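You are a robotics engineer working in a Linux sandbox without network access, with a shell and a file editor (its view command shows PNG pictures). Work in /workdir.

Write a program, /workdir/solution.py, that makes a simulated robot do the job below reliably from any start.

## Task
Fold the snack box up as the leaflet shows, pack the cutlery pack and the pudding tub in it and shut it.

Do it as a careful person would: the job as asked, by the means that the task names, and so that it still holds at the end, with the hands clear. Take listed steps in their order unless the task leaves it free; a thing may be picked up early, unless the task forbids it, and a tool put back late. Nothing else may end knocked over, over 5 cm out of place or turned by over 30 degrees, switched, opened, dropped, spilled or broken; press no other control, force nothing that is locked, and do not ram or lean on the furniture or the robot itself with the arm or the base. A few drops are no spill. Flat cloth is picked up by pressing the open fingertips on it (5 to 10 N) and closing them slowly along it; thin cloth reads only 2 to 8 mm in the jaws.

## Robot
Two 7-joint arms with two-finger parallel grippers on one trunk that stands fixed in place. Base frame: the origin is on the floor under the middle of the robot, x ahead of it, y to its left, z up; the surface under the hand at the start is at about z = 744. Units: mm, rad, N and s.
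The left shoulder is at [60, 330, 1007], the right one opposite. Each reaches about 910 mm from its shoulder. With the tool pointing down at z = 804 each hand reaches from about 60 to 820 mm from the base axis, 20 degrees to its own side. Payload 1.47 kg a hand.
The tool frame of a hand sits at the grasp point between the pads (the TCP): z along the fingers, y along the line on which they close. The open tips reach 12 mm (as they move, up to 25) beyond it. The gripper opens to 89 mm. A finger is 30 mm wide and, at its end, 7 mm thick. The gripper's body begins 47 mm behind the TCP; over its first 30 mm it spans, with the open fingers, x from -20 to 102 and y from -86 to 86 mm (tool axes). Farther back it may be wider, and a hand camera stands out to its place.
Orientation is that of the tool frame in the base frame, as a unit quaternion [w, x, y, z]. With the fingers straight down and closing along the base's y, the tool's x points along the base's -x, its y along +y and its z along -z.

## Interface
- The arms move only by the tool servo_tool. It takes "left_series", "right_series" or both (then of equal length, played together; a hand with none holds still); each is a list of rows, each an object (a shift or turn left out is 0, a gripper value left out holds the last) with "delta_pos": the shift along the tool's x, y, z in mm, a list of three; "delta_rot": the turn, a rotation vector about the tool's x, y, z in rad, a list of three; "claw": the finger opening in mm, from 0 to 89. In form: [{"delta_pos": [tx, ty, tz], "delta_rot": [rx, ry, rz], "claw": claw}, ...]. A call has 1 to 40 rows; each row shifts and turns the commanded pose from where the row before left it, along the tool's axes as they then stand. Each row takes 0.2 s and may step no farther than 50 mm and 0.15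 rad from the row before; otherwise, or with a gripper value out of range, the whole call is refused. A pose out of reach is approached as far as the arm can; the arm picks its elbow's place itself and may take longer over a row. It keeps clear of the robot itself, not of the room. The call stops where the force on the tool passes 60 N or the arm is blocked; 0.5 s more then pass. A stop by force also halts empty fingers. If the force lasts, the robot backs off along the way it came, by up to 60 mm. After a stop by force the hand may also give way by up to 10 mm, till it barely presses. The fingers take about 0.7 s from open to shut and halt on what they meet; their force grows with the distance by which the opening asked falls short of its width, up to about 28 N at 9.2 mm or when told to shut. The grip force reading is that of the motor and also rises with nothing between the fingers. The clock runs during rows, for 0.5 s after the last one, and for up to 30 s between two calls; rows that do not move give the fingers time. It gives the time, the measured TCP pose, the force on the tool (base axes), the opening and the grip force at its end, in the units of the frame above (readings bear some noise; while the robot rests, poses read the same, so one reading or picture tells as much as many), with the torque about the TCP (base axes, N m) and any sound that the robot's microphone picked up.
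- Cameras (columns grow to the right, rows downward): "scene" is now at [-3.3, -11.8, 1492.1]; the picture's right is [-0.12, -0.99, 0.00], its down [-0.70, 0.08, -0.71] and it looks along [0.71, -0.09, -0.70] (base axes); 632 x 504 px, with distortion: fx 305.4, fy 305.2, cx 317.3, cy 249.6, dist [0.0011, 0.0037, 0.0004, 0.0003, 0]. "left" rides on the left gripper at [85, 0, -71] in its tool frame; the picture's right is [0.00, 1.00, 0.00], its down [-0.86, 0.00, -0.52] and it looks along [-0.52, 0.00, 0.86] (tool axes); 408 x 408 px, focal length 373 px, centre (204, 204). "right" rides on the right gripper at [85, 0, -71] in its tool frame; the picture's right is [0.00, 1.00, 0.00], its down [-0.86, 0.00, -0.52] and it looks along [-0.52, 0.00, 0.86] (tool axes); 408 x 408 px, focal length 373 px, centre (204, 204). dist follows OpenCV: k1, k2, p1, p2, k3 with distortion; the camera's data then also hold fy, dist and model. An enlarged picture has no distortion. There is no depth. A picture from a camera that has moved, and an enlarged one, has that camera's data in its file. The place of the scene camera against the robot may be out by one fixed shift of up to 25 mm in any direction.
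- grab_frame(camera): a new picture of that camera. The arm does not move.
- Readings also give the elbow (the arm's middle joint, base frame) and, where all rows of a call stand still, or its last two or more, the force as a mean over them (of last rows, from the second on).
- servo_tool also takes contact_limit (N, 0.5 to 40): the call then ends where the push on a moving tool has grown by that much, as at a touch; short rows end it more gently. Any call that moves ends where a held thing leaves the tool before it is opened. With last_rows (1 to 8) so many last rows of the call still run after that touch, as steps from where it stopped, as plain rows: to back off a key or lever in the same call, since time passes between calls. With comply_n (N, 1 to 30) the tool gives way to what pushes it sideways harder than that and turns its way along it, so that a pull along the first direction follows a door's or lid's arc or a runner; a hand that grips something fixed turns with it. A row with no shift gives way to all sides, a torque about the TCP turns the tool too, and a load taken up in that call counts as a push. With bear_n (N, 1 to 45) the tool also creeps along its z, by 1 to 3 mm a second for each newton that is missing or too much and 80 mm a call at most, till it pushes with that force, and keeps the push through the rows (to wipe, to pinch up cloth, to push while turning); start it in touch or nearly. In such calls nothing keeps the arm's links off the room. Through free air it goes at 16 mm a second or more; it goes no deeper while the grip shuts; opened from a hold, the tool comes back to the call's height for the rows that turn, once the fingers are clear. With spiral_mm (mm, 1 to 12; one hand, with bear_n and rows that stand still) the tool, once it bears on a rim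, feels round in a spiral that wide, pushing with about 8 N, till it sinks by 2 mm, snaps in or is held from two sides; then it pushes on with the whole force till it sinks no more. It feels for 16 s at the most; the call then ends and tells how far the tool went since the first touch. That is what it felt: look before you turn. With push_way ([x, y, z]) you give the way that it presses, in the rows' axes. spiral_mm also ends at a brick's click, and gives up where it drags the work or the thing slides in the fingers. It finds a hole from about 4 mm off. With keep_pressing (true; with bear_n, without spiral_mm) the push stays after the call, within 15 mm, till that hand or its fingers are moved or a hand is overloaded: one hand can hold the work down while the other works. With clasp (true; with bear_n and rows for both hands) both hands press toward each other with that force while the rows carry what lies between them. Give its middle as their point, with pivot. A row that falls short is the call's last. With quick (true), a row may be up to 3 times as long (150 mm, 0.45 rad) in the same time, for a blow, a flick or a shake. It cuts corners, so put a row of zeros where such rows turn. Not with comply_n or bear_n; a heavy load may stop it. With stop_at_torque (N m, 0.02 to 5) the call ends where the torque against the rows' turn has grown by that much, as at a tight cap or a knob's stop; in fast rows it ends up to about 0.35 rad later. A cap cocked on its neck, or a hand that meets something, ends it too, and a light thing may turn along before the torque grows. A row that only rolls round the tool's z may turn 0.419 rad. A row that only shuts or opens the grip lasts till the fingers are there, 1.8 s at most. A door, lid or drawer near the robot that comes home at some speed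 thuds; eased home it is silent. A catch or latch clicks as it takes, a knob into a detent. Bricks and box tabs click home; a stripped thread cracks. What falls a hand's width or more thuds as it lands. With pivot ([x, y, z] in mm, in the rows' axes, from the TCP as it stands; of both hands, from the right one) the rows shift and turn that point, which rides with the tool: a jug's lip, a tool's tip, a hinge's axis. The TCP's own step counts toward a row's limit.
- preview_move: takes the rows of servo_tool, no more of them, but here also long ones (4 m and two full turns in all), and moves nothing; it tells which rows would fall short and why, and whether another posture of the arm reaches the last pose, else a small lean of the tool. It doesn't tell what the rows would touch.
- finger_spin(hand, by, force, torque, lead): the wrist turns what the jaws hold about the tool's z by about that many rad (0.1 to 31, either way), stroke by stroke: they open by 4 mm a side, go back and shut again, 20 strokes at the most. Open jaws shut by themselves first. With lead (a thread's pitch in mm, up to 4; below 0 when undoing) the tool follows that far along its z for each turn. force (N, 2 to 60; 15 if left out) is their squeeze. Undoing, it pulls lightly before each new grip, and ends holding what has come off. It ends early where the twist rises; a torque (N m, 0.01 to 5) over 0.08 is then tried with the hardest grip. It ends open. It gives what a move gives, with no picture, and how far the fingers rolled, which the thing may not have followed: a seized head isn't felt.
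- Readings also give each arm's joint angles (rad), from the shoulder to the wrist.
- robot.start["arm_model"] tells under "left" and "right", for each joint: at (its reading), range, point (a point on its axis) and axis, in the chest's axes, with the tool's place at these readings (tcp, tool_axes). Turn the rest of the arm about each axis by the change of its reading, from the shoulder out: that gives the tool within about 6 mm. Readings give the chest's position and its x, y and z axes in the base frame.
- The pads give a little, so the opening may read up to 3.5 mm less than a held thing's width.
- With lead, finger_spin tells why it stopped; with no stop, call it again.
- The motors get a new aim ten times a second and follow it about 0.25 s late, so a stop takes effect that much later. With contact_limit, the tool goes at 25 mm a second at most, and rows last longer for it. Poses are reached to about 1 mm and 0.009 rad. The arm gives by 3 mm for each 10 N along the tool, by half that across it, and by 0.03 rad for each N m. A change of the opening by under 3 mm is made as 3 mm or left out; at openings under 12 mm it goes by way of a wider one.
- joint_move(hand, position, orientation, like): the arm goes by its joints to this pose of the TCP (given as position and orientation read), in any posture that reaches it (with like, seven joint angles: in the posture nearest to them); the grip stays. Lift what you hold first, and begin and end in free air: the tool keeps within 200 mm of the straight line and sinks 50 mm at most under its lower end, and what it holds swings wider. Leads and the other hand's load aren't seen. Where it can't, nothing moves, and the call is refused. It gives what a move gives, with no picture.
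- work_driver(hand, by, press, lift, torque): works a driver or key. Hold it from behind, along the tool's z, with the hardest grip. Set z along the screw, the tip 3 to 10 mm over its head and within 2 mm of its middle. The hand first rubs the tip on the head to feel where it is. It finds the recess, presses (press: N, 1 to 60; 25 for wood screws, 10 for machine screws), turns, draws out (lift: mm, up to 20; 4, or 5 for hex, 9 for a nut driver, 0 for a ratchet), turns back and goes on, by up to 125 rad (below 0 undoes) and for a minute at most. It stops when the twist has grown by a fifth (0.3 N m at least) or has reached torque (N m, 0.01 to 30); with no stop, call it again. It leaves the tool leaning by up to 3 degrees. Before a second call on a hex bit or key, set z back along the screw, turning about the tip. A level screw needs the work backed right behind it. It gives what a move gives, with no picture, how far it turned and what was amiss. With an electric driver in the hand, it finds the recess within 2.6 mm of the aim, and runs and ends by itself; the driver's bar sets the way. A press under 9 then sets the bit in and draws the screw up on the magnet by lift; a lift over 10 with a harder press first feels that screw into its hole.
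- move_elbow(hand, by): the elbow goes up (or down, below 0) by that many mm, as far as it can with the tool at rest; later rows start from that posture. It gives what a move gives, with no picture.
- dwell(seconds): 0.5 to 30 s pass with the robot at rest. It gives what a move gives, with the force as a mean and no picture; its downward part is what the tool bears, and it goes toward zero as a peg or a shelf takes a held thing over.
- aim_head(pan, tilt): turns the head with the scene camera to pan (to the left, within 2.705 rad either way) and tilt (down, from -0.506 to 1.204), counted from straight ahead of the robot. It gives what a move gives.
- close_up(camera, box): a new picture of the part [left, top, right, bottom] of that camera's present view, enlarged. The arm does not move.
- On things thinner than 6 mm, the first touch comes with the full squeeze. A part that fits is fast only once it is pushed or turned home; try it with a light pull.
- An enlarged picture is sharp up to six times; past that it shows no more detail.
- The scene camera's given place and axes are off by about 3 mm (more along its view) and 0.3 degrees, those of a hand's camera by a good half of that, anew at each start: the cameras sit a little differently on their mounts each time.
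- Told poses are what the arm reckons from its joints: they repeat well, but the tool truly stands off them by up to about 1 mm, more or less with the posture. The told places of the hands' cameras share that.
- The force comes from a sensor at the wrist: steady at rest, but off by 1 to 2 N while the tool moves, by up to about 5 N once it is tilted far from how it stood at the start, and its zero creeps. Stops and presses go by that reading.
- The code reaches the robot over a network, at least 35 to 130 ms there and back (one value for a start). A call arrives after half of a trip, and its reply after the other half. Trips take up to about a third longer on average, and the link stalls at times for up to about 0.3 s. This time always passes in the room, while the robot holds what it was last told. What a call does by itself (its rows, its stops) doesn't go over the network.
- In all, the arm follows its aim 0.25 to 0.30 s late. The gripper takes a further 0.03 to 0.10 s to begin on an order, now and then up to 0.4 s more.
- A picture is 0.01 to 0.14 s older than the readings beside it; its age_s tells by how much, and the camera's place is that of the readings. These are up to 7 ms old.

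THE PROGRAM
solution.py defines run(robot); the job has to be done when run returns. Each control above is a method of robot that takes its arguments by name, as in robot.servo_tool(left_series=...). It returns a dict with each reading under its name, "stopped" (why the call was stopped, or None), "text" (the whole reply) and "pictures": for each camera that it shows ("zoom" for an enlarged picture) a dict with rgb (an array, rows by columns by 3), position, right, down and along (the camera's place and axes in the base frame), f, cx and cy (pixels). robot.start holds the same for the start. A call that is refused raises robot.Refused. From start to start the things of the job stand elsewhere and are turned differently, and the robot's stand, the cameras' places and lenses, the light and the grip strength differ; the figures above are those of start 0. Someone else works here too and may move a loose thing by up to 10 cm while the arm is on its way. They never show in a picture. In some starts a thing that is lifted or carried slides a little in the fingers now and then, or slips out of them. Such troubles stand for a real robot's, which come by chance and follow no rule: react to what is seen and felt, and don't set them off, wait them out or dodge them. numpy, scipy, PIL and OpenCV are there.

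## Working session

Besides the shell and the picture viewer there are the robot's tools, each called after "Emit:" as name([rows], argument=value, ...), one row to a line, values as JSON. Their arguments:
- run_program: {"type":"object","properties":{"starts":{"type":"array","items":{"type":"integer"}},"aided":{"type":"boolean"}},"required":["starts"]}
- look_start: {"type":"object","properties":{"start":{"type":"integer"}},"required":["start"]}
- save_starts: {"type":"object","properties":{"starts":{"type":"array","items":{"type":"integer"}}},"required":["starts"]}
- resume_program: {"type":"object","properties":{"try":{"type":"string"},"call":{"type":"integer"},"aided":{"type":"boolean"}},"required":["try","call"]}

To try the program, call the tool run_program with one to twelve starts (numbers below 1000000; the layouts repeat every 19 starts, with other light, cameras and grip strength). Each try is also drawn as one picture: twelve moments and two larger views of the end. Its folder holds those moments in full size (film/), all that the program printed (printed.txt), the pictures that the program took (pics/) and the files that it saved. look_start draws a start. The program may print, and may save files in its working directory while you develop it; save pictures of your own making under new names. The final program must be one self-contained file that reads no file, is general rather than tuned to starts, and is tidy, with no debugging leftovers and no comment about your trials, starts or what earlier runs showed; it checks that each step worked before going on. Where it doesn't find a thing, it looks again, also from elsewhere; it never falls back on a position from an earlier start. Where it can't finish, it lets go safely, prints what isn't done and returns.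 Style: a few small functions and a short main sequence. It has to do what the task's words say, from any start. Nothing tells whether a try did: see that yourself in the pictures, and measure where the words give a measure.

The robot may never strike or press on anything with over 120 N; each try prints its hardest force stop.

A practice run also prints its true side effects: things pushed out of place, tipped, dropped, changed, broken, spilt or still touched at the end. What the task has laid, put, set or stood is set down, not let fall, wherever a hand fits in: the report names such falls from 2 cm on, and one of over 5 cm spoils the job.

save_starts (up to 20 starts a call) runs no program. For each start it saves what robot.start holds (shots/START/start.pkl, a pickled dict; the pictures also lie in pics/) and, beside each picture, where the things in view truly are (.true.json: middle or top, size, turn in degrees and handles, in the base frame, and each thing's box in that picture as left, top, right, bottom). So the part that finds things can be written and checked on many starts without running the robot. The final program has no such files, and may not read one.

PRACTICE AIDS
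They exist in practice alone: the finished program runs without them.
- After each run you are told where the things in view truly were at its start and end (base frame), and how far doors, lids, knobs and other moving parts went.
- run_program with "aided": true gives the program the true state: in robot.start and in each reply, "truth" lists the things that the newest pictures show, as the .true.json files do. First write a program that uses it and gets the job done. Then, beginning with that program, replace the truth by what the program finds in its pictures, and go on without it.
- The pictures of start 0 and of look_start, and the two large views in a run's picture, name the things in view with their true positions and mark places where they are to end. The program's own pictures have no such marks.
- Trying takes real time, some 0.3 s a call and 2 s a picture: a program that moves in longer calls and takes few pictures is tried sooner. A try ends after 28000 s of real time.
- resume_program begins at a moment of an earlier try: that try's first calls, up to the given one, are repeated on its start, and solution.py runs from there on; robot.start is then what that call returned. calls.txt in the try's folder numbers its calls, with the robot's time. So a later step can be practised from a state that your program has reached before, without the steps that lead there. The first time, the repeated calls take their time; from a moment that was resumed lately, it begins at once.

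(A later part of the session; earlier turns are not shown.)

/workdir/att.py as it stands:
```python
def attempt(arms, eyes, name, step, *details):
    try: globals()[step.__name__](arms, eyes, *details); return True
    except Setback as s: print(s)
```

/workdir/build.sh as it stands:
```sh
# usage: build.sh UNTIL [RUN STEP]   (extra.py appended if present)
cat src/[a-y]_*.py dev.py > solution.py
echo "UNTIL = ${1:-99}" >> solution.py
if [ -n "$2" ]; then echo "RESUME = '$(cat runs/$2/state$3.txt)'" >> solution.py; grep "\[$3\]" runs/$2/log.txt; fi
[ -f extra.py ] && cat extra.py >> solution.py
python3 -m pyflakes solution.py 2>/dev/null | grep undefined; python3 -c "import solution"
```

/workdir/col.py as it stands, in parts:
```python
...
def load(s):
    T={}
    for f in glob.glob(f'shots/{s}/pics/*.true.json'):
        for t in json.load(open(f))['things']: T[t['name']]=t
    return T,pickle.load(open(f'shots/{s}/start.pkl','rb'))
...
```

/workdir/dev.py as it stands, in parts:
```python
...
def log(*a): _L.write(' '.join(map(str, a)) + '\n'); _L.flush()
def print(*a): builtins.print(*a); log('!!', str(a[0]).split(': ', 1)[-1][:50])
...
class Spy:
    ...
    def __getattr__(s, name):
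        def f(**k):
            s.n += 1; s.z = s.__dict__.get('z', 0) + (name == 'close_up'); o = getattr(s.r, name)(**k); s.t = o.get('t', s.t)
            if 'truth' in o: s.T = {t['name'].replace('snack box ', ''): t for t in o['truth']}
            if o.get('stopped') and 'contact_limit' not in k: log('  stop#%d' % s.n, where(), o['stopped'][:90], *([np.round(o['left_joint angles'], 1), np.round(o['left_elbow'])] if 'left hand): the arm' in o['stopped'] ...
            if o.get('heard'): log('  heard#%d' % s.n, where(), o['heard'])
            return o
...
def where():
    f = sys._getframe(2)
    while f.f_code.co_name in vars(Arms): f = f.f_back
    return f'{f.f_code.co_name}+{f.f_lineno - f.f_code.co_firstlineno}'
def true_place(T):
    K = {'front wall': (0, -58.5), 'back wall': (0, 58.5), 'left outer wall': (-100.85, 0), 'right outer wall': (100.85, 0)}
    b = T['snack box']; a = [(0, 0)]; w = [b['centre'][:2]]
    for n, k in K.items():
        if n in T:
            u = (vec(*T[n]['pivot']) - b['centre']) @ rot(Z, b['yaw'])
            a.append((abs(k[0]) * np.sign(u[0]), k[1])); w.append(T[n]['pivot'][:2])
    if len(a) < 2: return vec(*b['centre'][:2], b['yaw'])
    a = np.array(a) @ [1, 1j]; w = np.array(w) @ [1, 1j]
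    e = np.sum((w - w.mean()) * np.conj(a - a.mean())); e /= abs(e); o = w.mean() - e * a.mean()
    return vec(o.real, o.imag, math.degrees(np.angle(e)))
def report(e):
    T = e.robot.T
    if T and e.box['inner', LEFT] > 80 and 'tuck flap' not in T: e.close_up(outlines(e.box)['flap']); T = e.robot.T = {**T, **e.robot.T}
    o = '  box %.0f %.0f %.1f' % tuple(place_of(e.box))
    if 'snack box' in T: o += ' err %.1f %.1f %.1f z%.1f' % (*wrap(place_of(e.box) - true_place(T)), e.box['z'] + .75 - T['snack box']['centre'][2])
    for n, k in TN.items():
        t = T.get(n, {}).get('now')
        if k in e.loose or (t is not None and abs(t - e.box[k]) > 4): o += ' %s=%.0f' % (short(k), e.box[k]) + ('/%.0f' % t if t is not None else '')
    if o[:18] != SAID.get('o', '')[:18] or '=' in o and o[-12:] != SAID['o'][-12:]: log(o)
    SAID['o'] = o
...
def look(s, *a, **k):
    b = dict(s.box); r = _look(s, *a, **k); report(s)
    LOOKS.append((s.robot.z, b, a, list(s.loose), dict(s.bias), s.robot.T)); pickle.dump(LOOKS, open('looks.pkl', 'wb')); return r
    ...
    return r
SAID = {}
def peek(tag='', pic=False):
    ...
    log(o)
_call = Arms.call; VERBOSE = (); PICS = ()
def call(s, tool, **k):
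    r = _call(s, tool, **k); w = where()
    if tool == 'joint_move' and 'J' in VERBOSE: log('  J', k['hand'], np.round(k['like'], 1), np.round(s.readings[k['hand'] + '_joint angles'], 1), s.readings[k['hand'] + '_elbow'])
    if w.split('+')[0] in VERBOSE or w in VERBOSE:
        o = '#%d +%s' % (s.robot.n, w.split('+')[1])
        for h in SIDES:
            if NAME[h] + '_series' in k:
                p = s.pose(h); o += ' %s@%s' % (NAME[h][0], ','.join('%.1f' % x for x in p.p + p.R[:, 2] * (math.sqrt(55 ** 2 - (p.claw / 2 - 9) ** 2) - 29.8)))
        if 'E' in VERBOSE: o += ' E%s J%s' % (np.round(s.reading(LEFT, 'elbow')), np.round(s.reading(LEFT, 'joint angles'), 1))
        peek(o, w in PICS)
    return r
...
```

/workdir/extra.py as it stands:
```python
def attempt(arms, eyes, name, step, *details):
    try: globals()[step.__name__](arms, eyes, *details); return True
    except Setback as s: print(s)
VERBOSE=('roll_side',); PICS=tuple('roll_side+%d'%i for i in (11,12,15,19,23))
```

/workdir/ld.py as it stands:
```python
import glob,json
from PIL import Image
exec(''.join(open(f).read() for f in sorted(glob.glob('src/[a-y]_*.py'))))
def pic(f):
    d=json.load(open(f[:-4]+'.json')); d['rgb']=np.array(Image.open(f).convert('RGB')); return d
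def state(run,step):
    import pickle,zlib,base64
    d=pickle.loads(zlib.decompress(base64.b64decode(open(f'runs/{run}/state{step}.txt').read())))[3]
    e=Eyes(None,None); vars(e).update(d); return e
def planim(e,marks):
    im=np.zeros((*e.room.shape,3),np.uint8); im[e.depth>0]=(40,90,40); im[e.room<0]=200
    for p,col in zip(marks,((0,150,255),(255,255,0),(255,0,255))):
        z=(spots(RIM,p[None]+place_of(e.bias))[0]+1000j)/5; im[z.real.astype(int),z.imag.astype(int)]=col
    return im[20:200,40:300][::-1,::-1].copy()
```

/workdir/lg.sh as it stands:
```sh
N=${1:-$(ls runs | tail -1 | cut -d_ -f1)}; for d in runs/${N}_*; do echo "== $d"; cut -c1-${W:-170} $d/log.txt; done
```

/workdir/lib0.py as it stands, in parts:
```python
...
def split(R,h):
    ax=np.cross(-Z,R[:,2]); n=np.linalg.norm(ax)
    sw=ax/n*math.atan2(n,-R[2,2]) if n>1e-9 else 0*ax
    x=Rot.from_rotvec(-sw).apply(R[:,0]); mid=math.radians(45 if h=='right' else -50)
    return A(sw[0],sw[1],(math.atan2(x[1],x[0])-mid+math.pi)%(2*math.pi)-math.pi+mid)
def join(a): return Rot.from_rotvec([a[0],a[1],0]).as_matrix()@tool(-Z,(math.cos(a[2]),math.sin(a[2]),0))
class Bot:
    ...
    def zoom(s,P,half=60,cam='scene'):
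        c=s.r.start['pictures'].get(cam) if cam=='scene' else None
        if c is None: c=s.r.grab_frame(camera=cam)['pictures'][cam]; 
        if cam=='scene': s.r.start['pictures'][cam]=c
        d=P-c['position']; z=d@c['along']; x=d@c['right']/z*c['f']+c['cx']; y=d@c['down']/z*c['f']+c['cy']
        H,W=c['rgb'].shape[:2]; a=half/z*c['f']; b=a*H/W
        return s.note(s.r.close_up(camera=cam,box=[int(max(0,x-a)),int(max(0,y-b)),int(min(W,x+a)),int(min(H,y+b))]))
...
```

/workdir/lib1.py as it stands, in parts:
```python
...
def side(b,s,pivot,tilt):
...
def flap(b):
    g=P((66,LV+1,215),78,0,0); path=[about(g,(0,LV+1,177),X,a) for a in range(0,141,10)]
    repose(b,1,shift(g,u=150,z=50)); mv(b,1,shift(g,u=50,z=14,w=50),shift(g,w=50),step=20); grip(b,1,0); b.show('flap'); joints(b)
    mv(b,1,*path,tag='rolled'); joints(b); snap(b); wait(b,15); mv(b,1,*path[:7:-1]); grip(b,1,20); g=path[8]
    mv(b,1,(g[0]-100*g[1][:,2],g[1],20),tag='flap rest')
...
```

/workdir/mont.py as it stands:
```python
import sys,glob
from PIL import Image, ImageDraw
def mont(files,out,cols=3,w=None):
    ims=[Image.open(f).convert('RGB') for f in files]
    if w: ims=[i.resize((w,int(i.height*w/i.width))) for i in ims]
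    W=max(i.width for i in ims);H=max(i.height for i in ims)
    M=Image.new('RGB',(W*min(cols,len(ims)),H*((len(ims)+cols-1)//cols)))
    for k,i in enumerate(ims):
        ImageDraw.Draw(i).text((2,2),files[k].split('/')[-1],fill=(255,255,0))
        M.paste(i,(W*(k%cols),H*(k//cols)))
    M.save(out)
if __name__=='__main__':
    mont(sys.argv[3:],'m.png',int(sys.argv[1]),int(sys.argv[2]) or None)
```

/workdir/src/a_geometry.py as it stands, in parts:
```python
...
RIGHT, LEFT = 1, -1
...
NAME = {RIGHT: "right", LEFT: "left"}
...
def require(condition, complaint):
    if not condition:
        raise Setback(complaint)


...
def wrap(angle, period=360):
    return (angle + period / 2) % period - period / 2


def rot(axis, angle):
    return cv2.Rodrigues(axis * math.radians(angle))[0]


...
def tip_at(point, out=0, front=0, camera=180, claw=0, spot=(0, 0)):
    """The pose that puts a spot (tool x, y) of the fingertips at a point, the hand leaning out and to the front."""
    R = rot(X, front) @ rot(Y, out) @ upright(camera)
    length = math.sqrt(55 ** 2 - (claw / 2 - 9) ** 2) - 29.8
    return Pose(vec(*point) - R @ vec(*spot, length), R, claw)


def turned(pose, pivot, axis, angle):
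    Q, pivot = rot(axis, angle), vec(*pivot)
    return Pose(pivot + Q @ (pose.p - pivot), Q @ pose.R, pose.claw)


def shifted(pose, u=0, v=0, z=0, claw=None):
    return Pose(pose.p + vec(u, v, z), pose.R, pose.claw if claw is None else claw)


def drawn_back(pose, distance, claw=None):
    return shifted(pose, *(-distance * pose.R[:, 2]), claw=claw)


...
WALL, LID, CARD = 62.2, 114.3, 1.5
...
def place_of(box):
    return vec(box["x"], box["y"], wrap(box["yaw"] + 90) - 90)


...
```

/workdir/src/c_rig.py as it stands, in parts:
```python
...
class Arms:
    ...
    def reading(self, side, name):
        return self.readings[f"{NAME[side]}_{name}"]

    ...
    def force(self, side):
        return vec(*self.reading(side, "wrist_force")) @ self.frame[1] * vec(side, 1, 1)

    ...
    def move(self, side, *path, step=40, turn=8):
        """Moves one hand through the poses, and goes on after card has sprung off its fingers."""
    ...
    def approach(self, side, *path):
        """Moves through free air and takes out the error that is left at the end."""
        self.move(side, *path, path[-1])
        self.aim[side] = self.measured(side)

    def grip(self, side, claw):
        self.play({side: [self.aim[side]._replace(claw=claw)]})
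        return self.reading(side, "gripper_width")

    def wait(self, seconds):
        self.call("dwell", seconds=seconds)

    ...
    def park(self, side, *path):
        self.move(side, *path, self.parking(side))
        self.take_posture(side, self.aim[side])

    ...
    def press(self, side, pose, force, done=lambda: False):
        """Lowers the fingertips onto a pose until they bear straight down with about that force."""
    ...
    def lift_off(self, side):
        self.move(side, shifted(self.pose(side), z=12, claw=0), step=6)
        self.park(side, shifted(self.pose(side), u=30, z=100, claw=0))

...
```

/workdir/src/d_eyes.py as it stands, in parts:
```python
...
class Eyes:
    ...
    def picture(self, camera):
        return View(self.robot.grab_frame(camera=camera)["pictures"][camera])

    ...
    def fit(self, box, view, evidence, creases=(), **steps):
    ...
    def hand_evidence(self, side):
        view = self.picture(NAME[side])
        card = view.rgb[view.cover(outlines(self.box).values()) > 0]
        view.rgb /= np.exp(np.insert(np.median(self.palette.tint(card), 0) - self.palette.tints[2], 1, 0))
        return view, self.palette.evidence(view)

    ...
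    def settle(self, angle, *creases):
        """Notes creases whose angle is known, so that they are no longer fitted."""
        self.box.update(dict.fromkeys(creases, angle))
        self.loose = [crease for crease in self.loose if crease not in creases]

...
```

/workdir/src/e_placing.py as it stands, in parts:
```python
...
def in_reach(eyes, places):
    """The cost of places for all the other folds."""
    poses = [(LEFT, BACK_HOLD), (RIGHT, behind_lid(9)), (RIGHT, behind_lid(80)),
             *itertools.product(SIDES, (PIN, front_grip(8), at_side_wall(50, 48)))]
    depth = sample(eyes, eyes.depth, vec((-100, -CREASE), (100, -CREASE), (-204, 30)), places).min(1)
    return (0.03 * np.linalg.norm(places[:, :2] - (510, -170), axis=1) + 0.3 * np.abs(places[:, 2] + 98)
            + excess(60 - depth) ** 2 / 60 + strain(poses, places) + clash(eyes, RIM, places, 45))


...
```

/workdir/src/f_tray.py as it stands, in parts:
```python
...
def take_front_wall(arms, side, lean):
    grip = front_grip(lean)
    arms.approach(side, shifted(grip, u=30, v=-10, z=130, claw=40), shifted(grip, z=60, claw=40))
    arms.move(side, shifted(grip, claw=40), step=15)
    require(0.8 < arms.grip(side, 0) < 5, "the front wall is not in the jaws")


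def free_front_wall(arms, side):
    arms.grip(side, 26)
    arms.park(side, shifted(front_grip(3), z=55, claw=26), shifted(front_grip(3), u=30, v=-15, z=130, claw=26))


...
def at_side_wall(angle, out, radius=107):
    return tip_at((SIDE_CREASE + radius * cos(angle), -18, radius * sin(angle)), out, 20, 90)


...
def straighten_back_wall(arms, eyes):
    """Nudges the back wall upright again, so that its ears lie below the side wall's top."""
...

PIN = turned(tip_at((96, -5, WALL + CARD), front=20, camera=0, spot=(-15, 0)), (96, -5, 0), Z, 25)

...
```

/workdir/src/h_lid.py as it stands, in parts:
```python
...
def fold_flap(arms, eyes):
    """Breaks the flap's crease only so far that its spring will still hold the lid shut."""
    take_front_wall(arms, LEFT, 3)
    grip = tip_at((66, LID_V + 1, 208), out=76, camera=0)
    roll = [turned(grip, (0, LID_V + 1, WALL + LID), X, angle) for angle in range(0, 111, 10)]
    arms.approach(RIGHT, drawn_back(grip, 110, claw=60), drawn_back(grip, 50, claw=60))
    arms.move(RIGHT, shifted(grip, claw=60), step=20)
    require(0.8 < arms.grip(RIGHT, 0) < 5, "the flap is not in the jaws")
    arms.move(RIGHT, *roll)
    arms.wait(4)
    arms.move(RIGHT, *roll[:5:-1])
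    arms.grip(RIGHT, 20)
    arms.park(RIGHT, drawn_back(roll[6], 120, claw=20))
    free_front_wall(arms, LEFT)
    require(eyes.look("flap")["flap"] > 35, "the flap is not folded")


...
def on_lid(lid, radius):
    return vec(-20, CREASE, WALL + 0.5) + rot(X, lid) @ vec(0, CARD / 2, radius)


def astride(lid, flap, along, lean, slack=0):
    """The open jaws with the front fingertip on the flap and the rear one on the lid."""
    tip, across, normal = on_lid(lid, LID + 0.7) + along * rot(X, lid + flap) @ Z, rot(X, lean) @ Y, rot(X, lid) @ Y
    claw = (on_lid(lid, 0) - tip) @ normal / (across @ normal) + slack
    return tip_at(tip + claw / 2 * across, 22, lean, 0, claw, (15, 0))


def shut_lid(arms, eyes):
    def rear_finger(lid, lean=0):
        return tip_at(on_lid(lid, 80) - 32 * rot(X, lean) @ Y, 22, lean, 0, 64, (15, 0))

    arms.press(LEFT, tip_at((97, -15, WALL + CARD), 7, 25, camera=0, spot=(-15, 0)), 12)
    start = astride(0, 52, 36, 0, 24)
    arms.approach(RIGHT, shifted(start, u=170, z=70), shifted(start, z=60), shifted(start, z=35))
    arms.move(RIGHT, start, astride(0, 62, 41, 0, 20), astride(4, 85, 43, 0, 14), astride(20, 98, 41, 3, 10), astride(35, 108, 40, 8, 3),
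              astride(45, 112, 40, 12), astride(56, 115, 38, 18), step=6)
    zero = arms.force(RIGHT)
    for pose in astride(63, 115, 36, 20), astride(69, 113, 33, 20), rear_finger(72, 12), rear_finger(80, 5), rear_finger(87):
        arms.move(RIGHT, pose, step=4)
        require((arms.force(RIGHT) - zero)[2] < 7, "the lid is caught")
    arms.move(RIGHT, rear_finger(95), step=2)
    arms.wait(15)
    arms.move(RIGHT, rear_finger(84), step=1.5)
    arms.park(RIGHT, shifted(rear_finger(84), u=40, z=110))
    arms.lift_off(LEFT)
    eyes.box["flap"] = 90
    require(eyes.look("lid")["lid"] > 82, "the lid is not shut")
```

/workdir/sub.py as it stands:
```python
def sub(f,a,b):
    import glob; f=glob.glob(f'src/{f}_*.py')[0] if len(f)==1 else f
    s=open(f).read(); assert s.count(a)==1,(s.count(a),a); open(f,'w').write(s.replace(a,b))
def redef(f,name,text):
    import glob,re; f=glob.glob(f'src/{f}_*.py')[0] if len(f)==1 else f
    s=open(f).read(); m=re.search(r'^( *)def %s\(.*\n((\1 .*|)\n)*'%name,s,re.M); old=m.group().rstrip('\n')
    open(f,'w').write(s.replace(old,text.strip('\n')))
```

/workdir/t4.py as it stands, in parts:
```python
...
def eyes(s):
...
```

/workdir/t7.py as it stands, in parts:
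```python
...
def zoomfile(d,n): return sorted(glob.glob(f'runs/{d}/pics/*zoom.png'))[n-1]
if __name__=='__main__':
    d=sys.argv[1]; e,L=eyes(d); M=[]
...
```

```bash
cd /workdir && ls runs/074_start15/pics/*.png | wc -l; python3 mont.py 3 420 $(ls runs/074_start15/pics/*zoom*.png | sed -n '8,9p;15p') $(ls runs/073_start3/pics/*zoom*.png | tail -1); grep -h -i "click" runs/071_start3/log.txt runs/062*/log.txt runs/058*/log.txt | cut -c1-90
```

```text
18
  heard#198 roll_side+23 click, click
!! the tabs did not click.
  heard#266 roll_side+23 click, click
  heard#203 roll_side+23 click, click
  heard#230 roll_side+23 click, click
  heard#222 roll_side+23 click, click
  heard#249 roll_side+23 click, click
  heard#237 roll_side+23 click, click
  heard#265 roll_side+23 click, click
```

View /workdir/m.png

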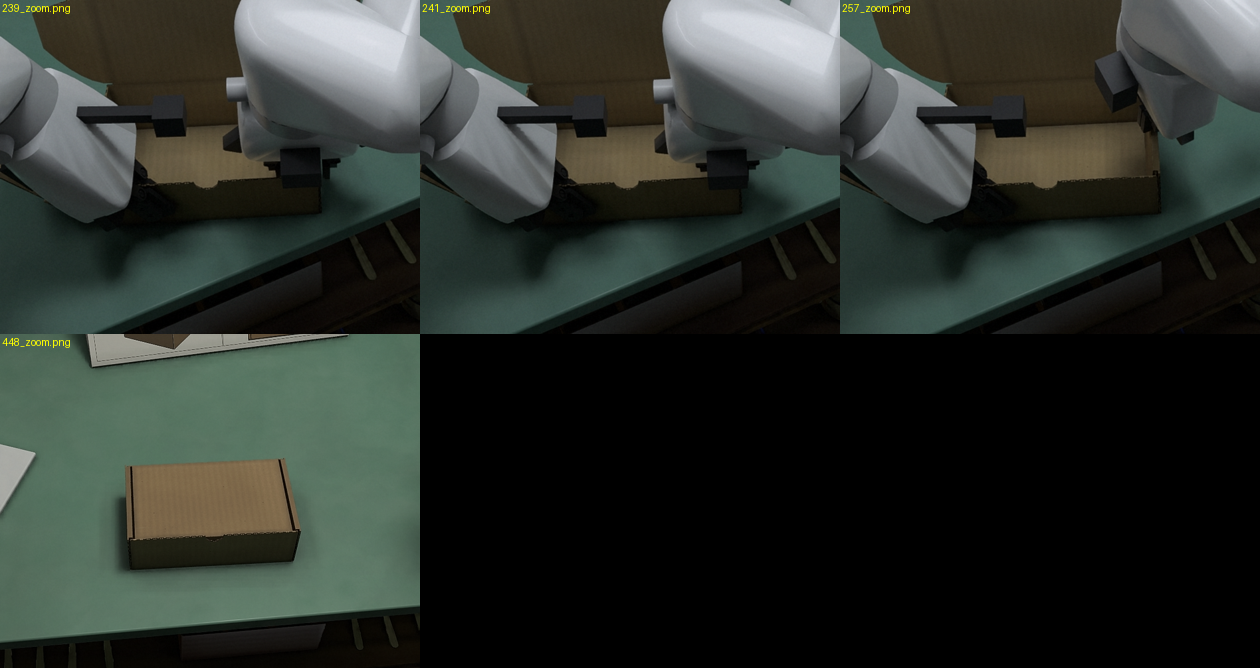

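```bash
cd /workdir && python3 - <<'E'
from sub import *
sub('dev.py',"""        if 'E' in VERBOSE""","""                o += ' w%.1f/%.0fN' % (p.claw, s.reading(h, 'grasp_force'))
                if w in HPICS: CUR[1].picture(NAME[h])
        if 'E' in VERBOSE""")
sub('dev.py',"PICS = ()","PICS = HPICS = ()")
E
cat att.py - > extra.py <<'E'
def roll_side(arms,eyes,side):
    shut = tip_at((98.4, -18, 19), 0, 20, 90)
    eyes.picture('right')
    arms.move(side, shut, step=1)
    arms.grip(side, 0)
    arms.wait(2); eyes.picture('right'); eyes.picture('left'); peek(arms.reading(side,'gripper_width'))
    arms.grip(side, 20)
    arms.move(side, shifted(shut,z=5,claw=20), step=1)
    arms.grip(side, 0); eyes.picture('right')
    arms.grip(side, 30)
VERBOSE=('roll_side',)
E
sh build.sh 9 071_start15 9
```

```text
#175 t=454 [9] lock the right wall
```

Emit:
resume_program(try="074_start15", call=202, aided=true)

```text
start 15: the program ran to its end; ended at 510 s after 11 calls; force stops 0; side effects: snack box front is still touched; picture: runs/075_start15/film.png
truly, at the start (base frame, mm): snack box middle [568.0, -64.0, 751.0], turned -82.0 degrees; cutlery pack middle [631.0, 383.0, 766.0], turned -27.0 degrees; snack box inside top [572.0, -63.0, 752.0], turned -82.0 degrees; pudding tub middle [767.0, 402.0, 776.0], turned -115.0 degrees; snack box front wall middle [479.0, -76.0, 751.0], turned to 0.0 degrees (shut 90.0, open 0.0); snack box left front ear middle [464.0, 48.0, 751.0], turned to -0.0 degrees (shut 90.0, open 0.0); white kitchen board middle [679.0, 405.0, 754.0], turned -115.0 degrees; snack box right front ear middle [497.0, -199.0, 751.0], turned to -0.0 degrees (shut 90.0, open 0.0); snack box left outer wall middle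 [550.0, 67.0, 751.0], turned to -0.0 degrees (shut 90.0, open 0.0); snack box left wall top middle [545.0, 100.0, 751.0], turned to 0.0 degrees (shut 90.0, open 0.0); snack box left inner wall middle [541.0, 133.0, 751.0], turned to 0.0 degrees (shut 90.0, open 0.0); snack box right outer wall middle [586.0, -194.0, 751.0], turned to 0.0 degrees (shut 90.0, open 0.0); snack box back wall middle [656.0, -51.0, 751.0], turned to -0.0 degrees (shut 90.0, open 0.0); snack box right wall top middle [590.0, -227.0, 751.0], turned to 0.0 degrees (shut 90.0, open 0.0); snack box left back ear middle [638.0, 72.0, 751.0], turned to 0.0 degrees (shut 90.0, open 0.0); snack box right inner wall middle [595.0, -260.0, 751.0], turned to 0.0 degrees (shut 90.0, open 0.0)
truly, at the end (base frame, mm): snack box middle [568.0, -35.0, 751.0], turned -101.0 degrees; cutlery pack middle [631.0, 383.0, 766.0], turned -27.0 degrees; snack box inside top [572.0, -36.0, 752.0], turned -101.0 degrees; pudding tub middle [767.0, 402.0, 776.0], turned -115.0 degrees; snack box right front ear middle [517.0, -126.0, 781.0], turned to 89.5 degrees (shut 90.0, open 0.0); snack box right inner wall middle [551.0, -129.0, 783.0], turned to 95.9 degrees (shut 90.0, open 0.0); snack box right outer wall middle [550.0, -134.0, 782.0], turned to 89.6 degrees (shut 90.0, open 0.0); snack box right wall top middle [550.0, -132.0, 813.0], turned to 83.4 degrees (shut 90.0, open 0.0); snack box left front ear middle [552.0, 65.0, 781.0], turned to 96.2 degrees (shut 90.0, open 0.0); snack box front wall middle [509.0, -24.0, 781.0], turned to 86.9 degrees (shut 90.0, open 0.0); snack box left outer wall middle [591.0, 87.0, 772.0], turned to 42.5 degrees (shut 90.0, open 0.0); snack box left back ear middle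 [621.0, 57.0, 782.0], turned to 86.9 degrees (shut 90.0, open 0.0); snack box left inner wall middle [600.0, 134.0, 817.0], turned to 1.3 degrees (shut 90.0, open 0.0); snack box back wall middle [628.0, -46.0, 782.0], turned to 85.9 degrees (shut 90.0, open 0.0); snack box lid middle [634.0, -47.0, 870.0], turned to 0.6 degrees (shut 90.0, open 0.0); snack box left lid wing middle [655.0, 67.0, 871.0], turned to 0.5 degrees (shut 90.0, open 0.0)
truly, parts that move: snack box front wall turns from 90 (shut) to 0 (open) degrees: 0 at the start, 0 to 89.1 on the way, 86.9 at the end; snack box left front ear turns from 90 (shut) to 0 (open) degrees: -0 at the start, -0 to 96.2 on the way, 96.2 at the end; snack box right front ear turns from 90 (shut) to 0 (open) degrees: -0 at the start, -0 to 95 on the way, 89.5 at the end; snack box left outer wall turns from 90 (shut) to 0 (open) degrees: -0 at the start, -0 to 42.7 on the way, 42.5 at the end; snack box left wall top turns from 90 (shut) to 0 (open) degrees: 0 at the start, 0 to 1.3 on the way, 1.3 at the end; snack box left inner wall turns from 90 (shut) to 0 (open) degrees: 0 at the start, 0 to 1.3 on the way, 1.3 at the end; snack box right outer wall turns from 90 (shut) to 0 (open) degrees: 0 at the start, 0 to 90.6 on the way, 89.6 at the end; snack box back wall turns from 90 (shut) to 0 (open) degrees: -0 at the start, -0 to 91.7 on the way, 85.9 at the end
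```

```bash
cd /workdir; sh lg.sh; python3 mont.py 4 408 $(ls runs/075_start15/pics/*.png | tail -4)
```

```text
== runs/075_start15
#175 t=0 [9] lock the right wall
   #177 +3 r@96.5,-17.1,21.6 w13.7/24N r F-3.3,-1.3,7.5 l F-3.8,0.0,0.3 front=87 back=86 Ro=89 Rt=82 Ri=90 Rfe=90 Lo=42 Lfe=96 Lbe=87
   #178 +4 r@96.7,-17.1,21.6 w12.7/22N r F-3.5,-0.9,6.2 l F-2.8,-0.5,0.7
   #179 +5 r F-2.4,-1.6,7.8 l F-2.9,-1.2,2.1 Rt=78 Ri=96
   11.5 r F-2.4,-1.6,7.8 l F-2.9,-1.2,2.1
   #182 +6 r@97.9,-17.2,21.2 w19.7/0N r F-0.1,-0.4,0.2 l F-0.0,-0.2,0.2 Rt=82
   #183 +7 r@99.3,-17.9,21.9 w19.7/0N r F-0.1,-0.2,0.1 l F-0.2,-0.2,0.2
   #184 +8 r@98.7,-17.2,22.3 w6.5/28N r F-0.9,-0.7,0.0 l F-0.6,0.0,0.4
   #186 +9 r@98.7,-17.3,22.4 w30.5/0N r F-0.2,-0.4,0.0 l F0.0,-0.4,0.4
END #186 t=510
```

View /workdir/m.png

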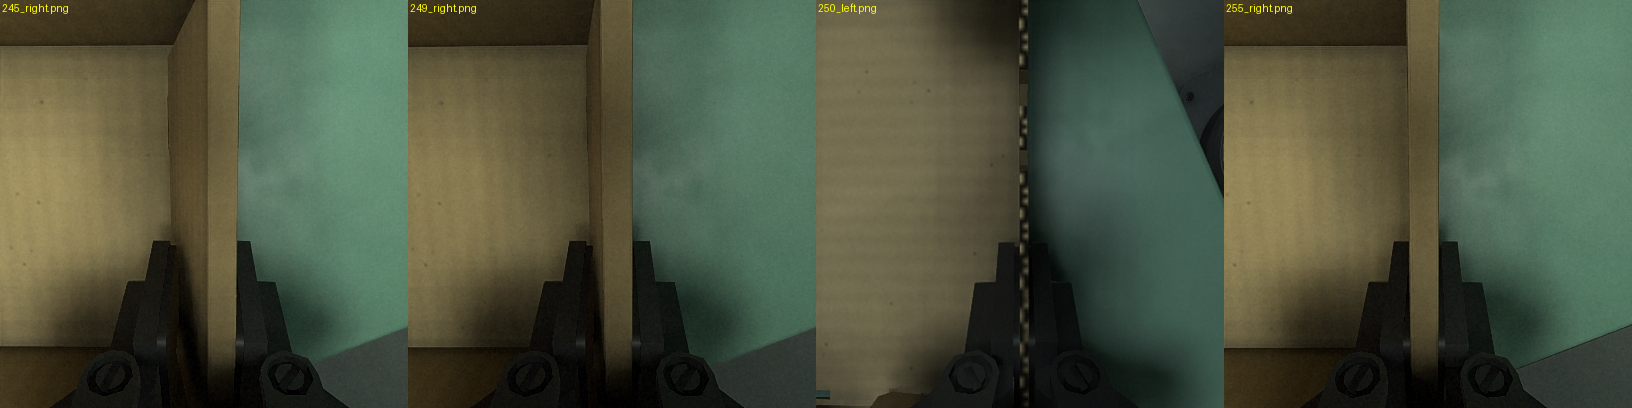

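```bash
cd /workdir && rm extra.py; cat > p.py <<'E'
from sub import *
sub('f','''    shut = tip_at((98.4, -18, 19), 0, 20, 90)
    arms.move(side, shut, step=1)
    arms.grip(side, 0)
    arms.grip(side, 30)
''','''    shut = tip_at((98.4, -18, 22.5), 0, 20, 90)
    arms.move(side, shut, step=1)
    for _ in range(6):
        if arms.grip(side, 0) < 7.5:
            break
        arms.grip(side, 18)
    arms.grip(side, 30)
''')
redef('h','shut_lid','''
def open_lid(arms):
    """Swings a half-shut lid upright again, with the fingers under its flap."""
    hook = [tip_at(on_lid(angle, 128) + 80 * X, out=70) for angle in range(76, -13, -8)]
    arms.approach(RIGHT, shifted(hook[0], u=130, z=40), shifted(hook[0], u=70))
    arms.move(RIGHT, *hook, step=12)
    arms.wait(5)
    arms.move(RIGHT, *hook[:4:-1], step=8)
    arms.park(RIGHT, shifted(hook[5], u=110))


def rear_finger(lid, lean=0):
    return tip_at(on_lid(lid, 80) - 32 * rot(X, lean) @ Y, 22, lean, 0, 64, (15, 0))


def tuck_flap_in(arms):
    """Brings the lid down with the flap squeezed toward it, so that the flap passes behind the front wall."""
    path = [astride(*point) for point in ((0, 52, 36, 0, 24), (0, 62, 41, 0, 20), (4, 85, 43, 0, 14), (20, 98, 41, 3, 10),
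                                          (35, 108, 40, 8, 3), (45, 112, 40, 12), (56, 115, 38, 18), (63, 115, 36, 20),
                                          (69, 113, 33, 20))]
    arms.approach(RIGHT, shifted(path[0], u=170, z=70), shifted(path[0], z=60), shifted(path[0], z=35))
    zero = arms.force(RIGHT)
    arms.move(RIGHT, *path[:3], step=6)
    for pose in *path[3:], rear_finger(72, 12), rear_finger(80, 5):
        arms.move(RIGHT, pose, step=5)
        require((arms.force(RIGHT) - zero)[2] < 11, "the lid is caught")


def lid_angle(arms, eyes):
    """How far the lid is down, as the right hand's camera sees it from the side."""
    arms.approach(RIGHT, tip_at((170, 0, 190), 25, camera=0, claw=89))
    eyes.settle(90, "lid", "flap", ("wing", RIGHT), ("wing", LEFT))
    return eyes.fit(eyes.box, *eyes.hand_evidence(RIGHT), ["lid"], lid=8)["lid"]


def shut_lid(arms, eyes):
    lid = eyes.look("lid", "flap")["lid"]
    arms.press(LEFT, tip_at((97, -15, WALL + CARD), 7, 25, camera=0, spot=(-15, 0)), 12)
    if lid < 62:
        if lid > 22:
            open_lid(arms)
        tuck_flap_in(arms)
    else:
        arms.approach(RIGHT, shifted(rear_finger(80), z=90))
    arms.move(RIGHT, rear_finger(87), rear_finger(95), step=2.5)
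    arms.wait(15)
    arms.move(RIGHT, rear_finger(84), step=1.5)
    arms.move(RIGHT, shifted(rear_finger(84), u=40, z=110))
    arms.lift_off(LEFT)
    lid = lid_angle(arms, eyes)
    arms.park(RIGHT)
    require(lid > 84, "the lid is not shut")
''')
sub('dev.py',"SAID = {}","_la = lid_angle\ndef lid_angle(a, e): r = _la(a, e); log('  lid seen', r, e.robot.T.get('lid', {}).get('now')); return r\nSAID = {}")
E
python3 p.py; cat t8.py
```

```text
from t7 import *
import time
for d in sys.argv[1:]:
    e,L=eyes(d); i0=[i for i,l in enumerate(L) if l[2]==('base',)][0]
    n,b,cr,loose,bias,T=L[i0]; b['size']=1; bias.pop('z',0); bias.setdefault('size',0); e.bias=bias; e.box=b; e.loose=[]; e.robot.f=zoomfile(d,n-1)
    seen=e.fit(e.biased(b,1),*e.scene_evidence(),size=.03); e.bias={k:seen[k]-b[k] for k in bias}; print(d,{k:round(v,3) for k,v in e.bias.items()})
    for n,b,cr,loose,_,T in L[i0:]:
        e.robot.f=zoomfile(d,n); e.box={**b,'size':1}; e.loose=loose; t=time.time(); e.look(*cr)
        print('  ',cr[:1],np.round(wrap(place_of(e.box)-true_place(T)),1),{k:round(e.box[k]) for k in loose if isinstance(k,str)},'%.1fs'%(time.time()-t))
```

```bash
cd /workdir && cat t7.py | head -22 | cut -c1-240; cat > t8.py <<'E'
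from ld import *
import sys,pickle
exec(open('dev.py').read().split('def true_place')[1].split('def report')[0].join(['def true_place','']))
class R:
    def close_up(s,**k): return {'pictures':{'zoom':pic(s.f)}}
def replay(run,steps=9):
    e=state(run,steps); e.robot=R()
    for k in('scene','palette'): v=getattr(e,k); o=object.__new__(globals()[v[0]]); vars(o).update(v[1]); setattr(e,k,o)
    Z_=sorted(glob.glob(f'runs/{run}/pics/*zoom.png'))
    for n,b,cr,loose,bias,T in pickle.load(open(f'runs/{run}/looks.pkl','rb')):
        if n>len(Z_): break
        e.robot.f=Z_[n-1]; e.box=dict(b); e.loose=list(loose); e.bias=bias; yield e,cr,T
if __name__=='__main__':
  M=[]
  for e,cr,T in replay(sys.argv[1]):
    if e.box['inner',1]<80: continue
    b=dict(e.box); o=[]
    for extra in ([],['back'],['back','front']):
        e.box=dict(b); e.loose+=extra; e.look(*cr); o.append((np.round(wrap(place_of(e.box)-true_place(T)),1).tolist(),round(e.box['back']),round(e.box['front'])))
    print(o,[T.get(n,{}).get('now') for n in('back wall','front wall','lid')])
E
python3 t8.py 071_start3
```

```text
from ld import *
import sys,pickle,zlib,base64
src=open('dev.py').read(); exec(src[src.index('TN = '):src.index('class Spy')]+src[src.index('def true_place'):src.index('def report')])
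def eyes(d):
    class R:
        def close_up(s,**k): return {'pictures':{'zoom':pic(s.f)}}
    class A: pass
    e=Eyes(R(),A()); st=pickle.loads(zlib.decompress(base64.b64decode(open(f'runs/{d}/state2.txt').read())))[3]
    for k,v in st.items():
        if k in('scene','palette'): o=object.__new__(globals()[v[0]]); vars(o).update(v[1]); v=o
        setattr(e,k,v)
    return e,pickle.load(open(f'runs/{d}/looks.pkl','rb'))
def truth(b,T):
    b={**b,**dict(zip(PLACE,true_place(T)))}
    for n,k in TN.items():
        if n in T: b[k]=T[n]['now']
    return b
def zoomfile(d,n): return sorted(glob.glob(f'runs/{d}/pics/*zoom.png'))[n-1]
if __name__=='__main__':
    d=sys.argv[1]; e,L=eyes(d); M=[]
    for i in map(int,sys.argv[2:]):
        n,b,cr,loose,e.bias,T=L[i]; e.robot.f=zoomfile(d,n); e.box=truth({**b,'front':86},T); v,E=e.scene_evidence()Traceback (most recent call last):
  File "/workdir/t8.py", line 19, in <module>
    e.box=dict(b); e.loose+=extra; e.look(*cr); o.append((np.round(wrap(place_of(e.box)-true_place(T)),1).tolist(),round(e.box['back']),round(e.box['front'])))
                                   ~~~~~~^^^^^
  File "<string>", line 553, in look
AttributeError: 'NoneType' object has no attribute 'frame' and no __dict__ for setting new attributes
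```

```bash
cd /workdir && sed -i 's/e.robot=R()$/e.robot=e.arms=R()/' t8.py; python3 t8.py 071_start3 | head -9
```

```text
[([3.6, -2.2, 1.2], 90, 90), ([0.6, -0.8, 0.5], 88, 90), ([0.6, -0.8, 0.5], 88, 90)] [None, None, None]
[([4.9, -1.2, 0.4], 90, 90), ([1.9, -0.8, 0.4], 88, 90), ([1.9, -0.8, 0.4], 88, 90)] [None, None, None]
[([2.1, -0.6, -0.1], 90, 90), ([2.1, -0.6, -0.1], 90, 90), ([2.1, -0.6, -0.1], 90, 90)] [None, None, None]
[([2.1, -0.8, -0.2], 90, 90), ([2.1, -0.8, -0.2], 90, 90), ([2.1, -0.8, -0.2], 90, 90)] [None, None, None]
[([1.8, -0.8, -0.1], 90, 90), ([1.8, -0.8, -0.1], 90, 90), ([1.8, -0.8, -0.1], 90, 90)] [None, None, None]
[([1.8, -0.8, -0.1], 90, 90), ([1.8, -0.8, -0.1], 90, 90), ([1.8, -0.8, -0.1], 90, 90)] [None, None, None]
[([2.1, -0.5, -0.1], 90, 90), ([2.1, -0.5, -0.1], 90, 90), ([2.1, -0.5, -0.1], 90, 90)] [None, None, None]
[([3.0, -1.0, 0.3], 90, 90), ([3.0, -1.0, 0.3], 90, 90), ([3.0, -1.0, 0.3], 90, 90)] [None, None, None]
[([1.2, -0.2, 0.0], 90, 90), ([1.2, -0.2, 0.0], 90, 90), ([1.2, -0.2, 0.0], 90, 90)] [None, None, None]
```

```bash
cd /workdir && cat > p.py <<'E'
from sub import *
import re
s=open('src/f_tray.py').read()
s=s[:s.index('PIN = turned')]+'''def roll_over(arms, side):
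    """Stands the side wall up and rolls its upper half over the ears with the inner finger."""
    def inner_finger(u, z, claw):
        return tip_at((u, -18, z), 0, 20, 90, claw, (0, -claw / 2))

    start = at_side_wall(33, 25)
    arms.approach(side, shifted(start, u=50, z=90), shifted(start, u=35))
    arms.move(side, start, at_side_wall(50, 18), at_side_wall(65, 5), at_side_wall(72, 0), step=20)
    arms.move(side, *(inner_finger(u, z, 45) for u, z in ((133, 100), (110, 104), (85, 103), (68, 90), (60, 72))), step=12)
    zero = arms.force(side)
    for point in ((60, 62, 45), (60, 50, 45), (63, 35, 41), (68, 22, 36), (79, 20, 24), (90, 20, 13)):
        arms.move(side, inner_finger(*point), step=3)
        require((arms.force(side) - zero)[2] < 12, "the inner wall is caught")


PINCH = tip_at((98.4, -18, 22.5), 0, 20, 90)
ON_WALL = turned(tip_at((96, -5, WALL + CARD), front=20, camera=0, spot=(-15, 0)), (96, -5, 0), Z, 25)
ON_WALL = turned(shifted(ON_WALL, u=-9), (96, 0, WALL), Y, -4)


def lock_tabs(arms, side, force):
    """Pinches the double wall flat and presses its tabs into their slots; tells whether they clicked."""
    clicks = arms.clicks
    arms.move(side, PINCH, step=1)
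    for _ in range(6):
        if arms.grip(side, 0) < 7.5:
            break
        arms.grip(side, 18)
    arms.grip(side, 30)
    arms.move(side, drawn_back(PINCH, 90, claw=30), step=15)
    arms.move(side, shifted(ON_WALL, u=70, v=-50, z=90))
    arms.press(side, ON_WALL, force, done=lambda: arms.clicks > clicks)
    arms.lift_off(side)
    return arms.clicks > clicks


def roll_side(arms, eyes, side):
    take_front_wall(arms, -side, 3)
    if side == RIGHT:
        straighten_back_wall(arms, eyes)
    roll_over(arms, side)
    if not lock_tabs(arms, side, 28):
        arms.approach(side, shifted(PINCH, u=70, v=-40, z=110, claw=44), drawn_back(PINCH, 70, claw=44))
        arms.move(side, shifted(PINCH, z=-2, claw=44), step=8)
        require(lock_tabs(arms, side, 45), "the tabs did not click")
    free_front_wall(arms, -side)
    eyes.box["back"] = 88
    eyes.settle(90, "front", ("outer", side), ("top", side), ("inner", side))
    eyes.look()
'''
open('src/f_tray.py','w').write(s)
sub('e','(PIN, front','(ON_WALL, front')
sub('h','''    take_front_wall(arms, LEFT, 3)
''','''    eyes.settle(90, "back")
    take_front_wall(arms, LEFT, 3)
''')
sub('dev.py',"where(), o['heard'])","where(), o['heard'].replace('click, click', 'CC'), [round(o[h + '_wrist_force'][2]) for h in NAME.values()])")
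E
python3 p.py; sh build.sh
```

```text
(no output)
```

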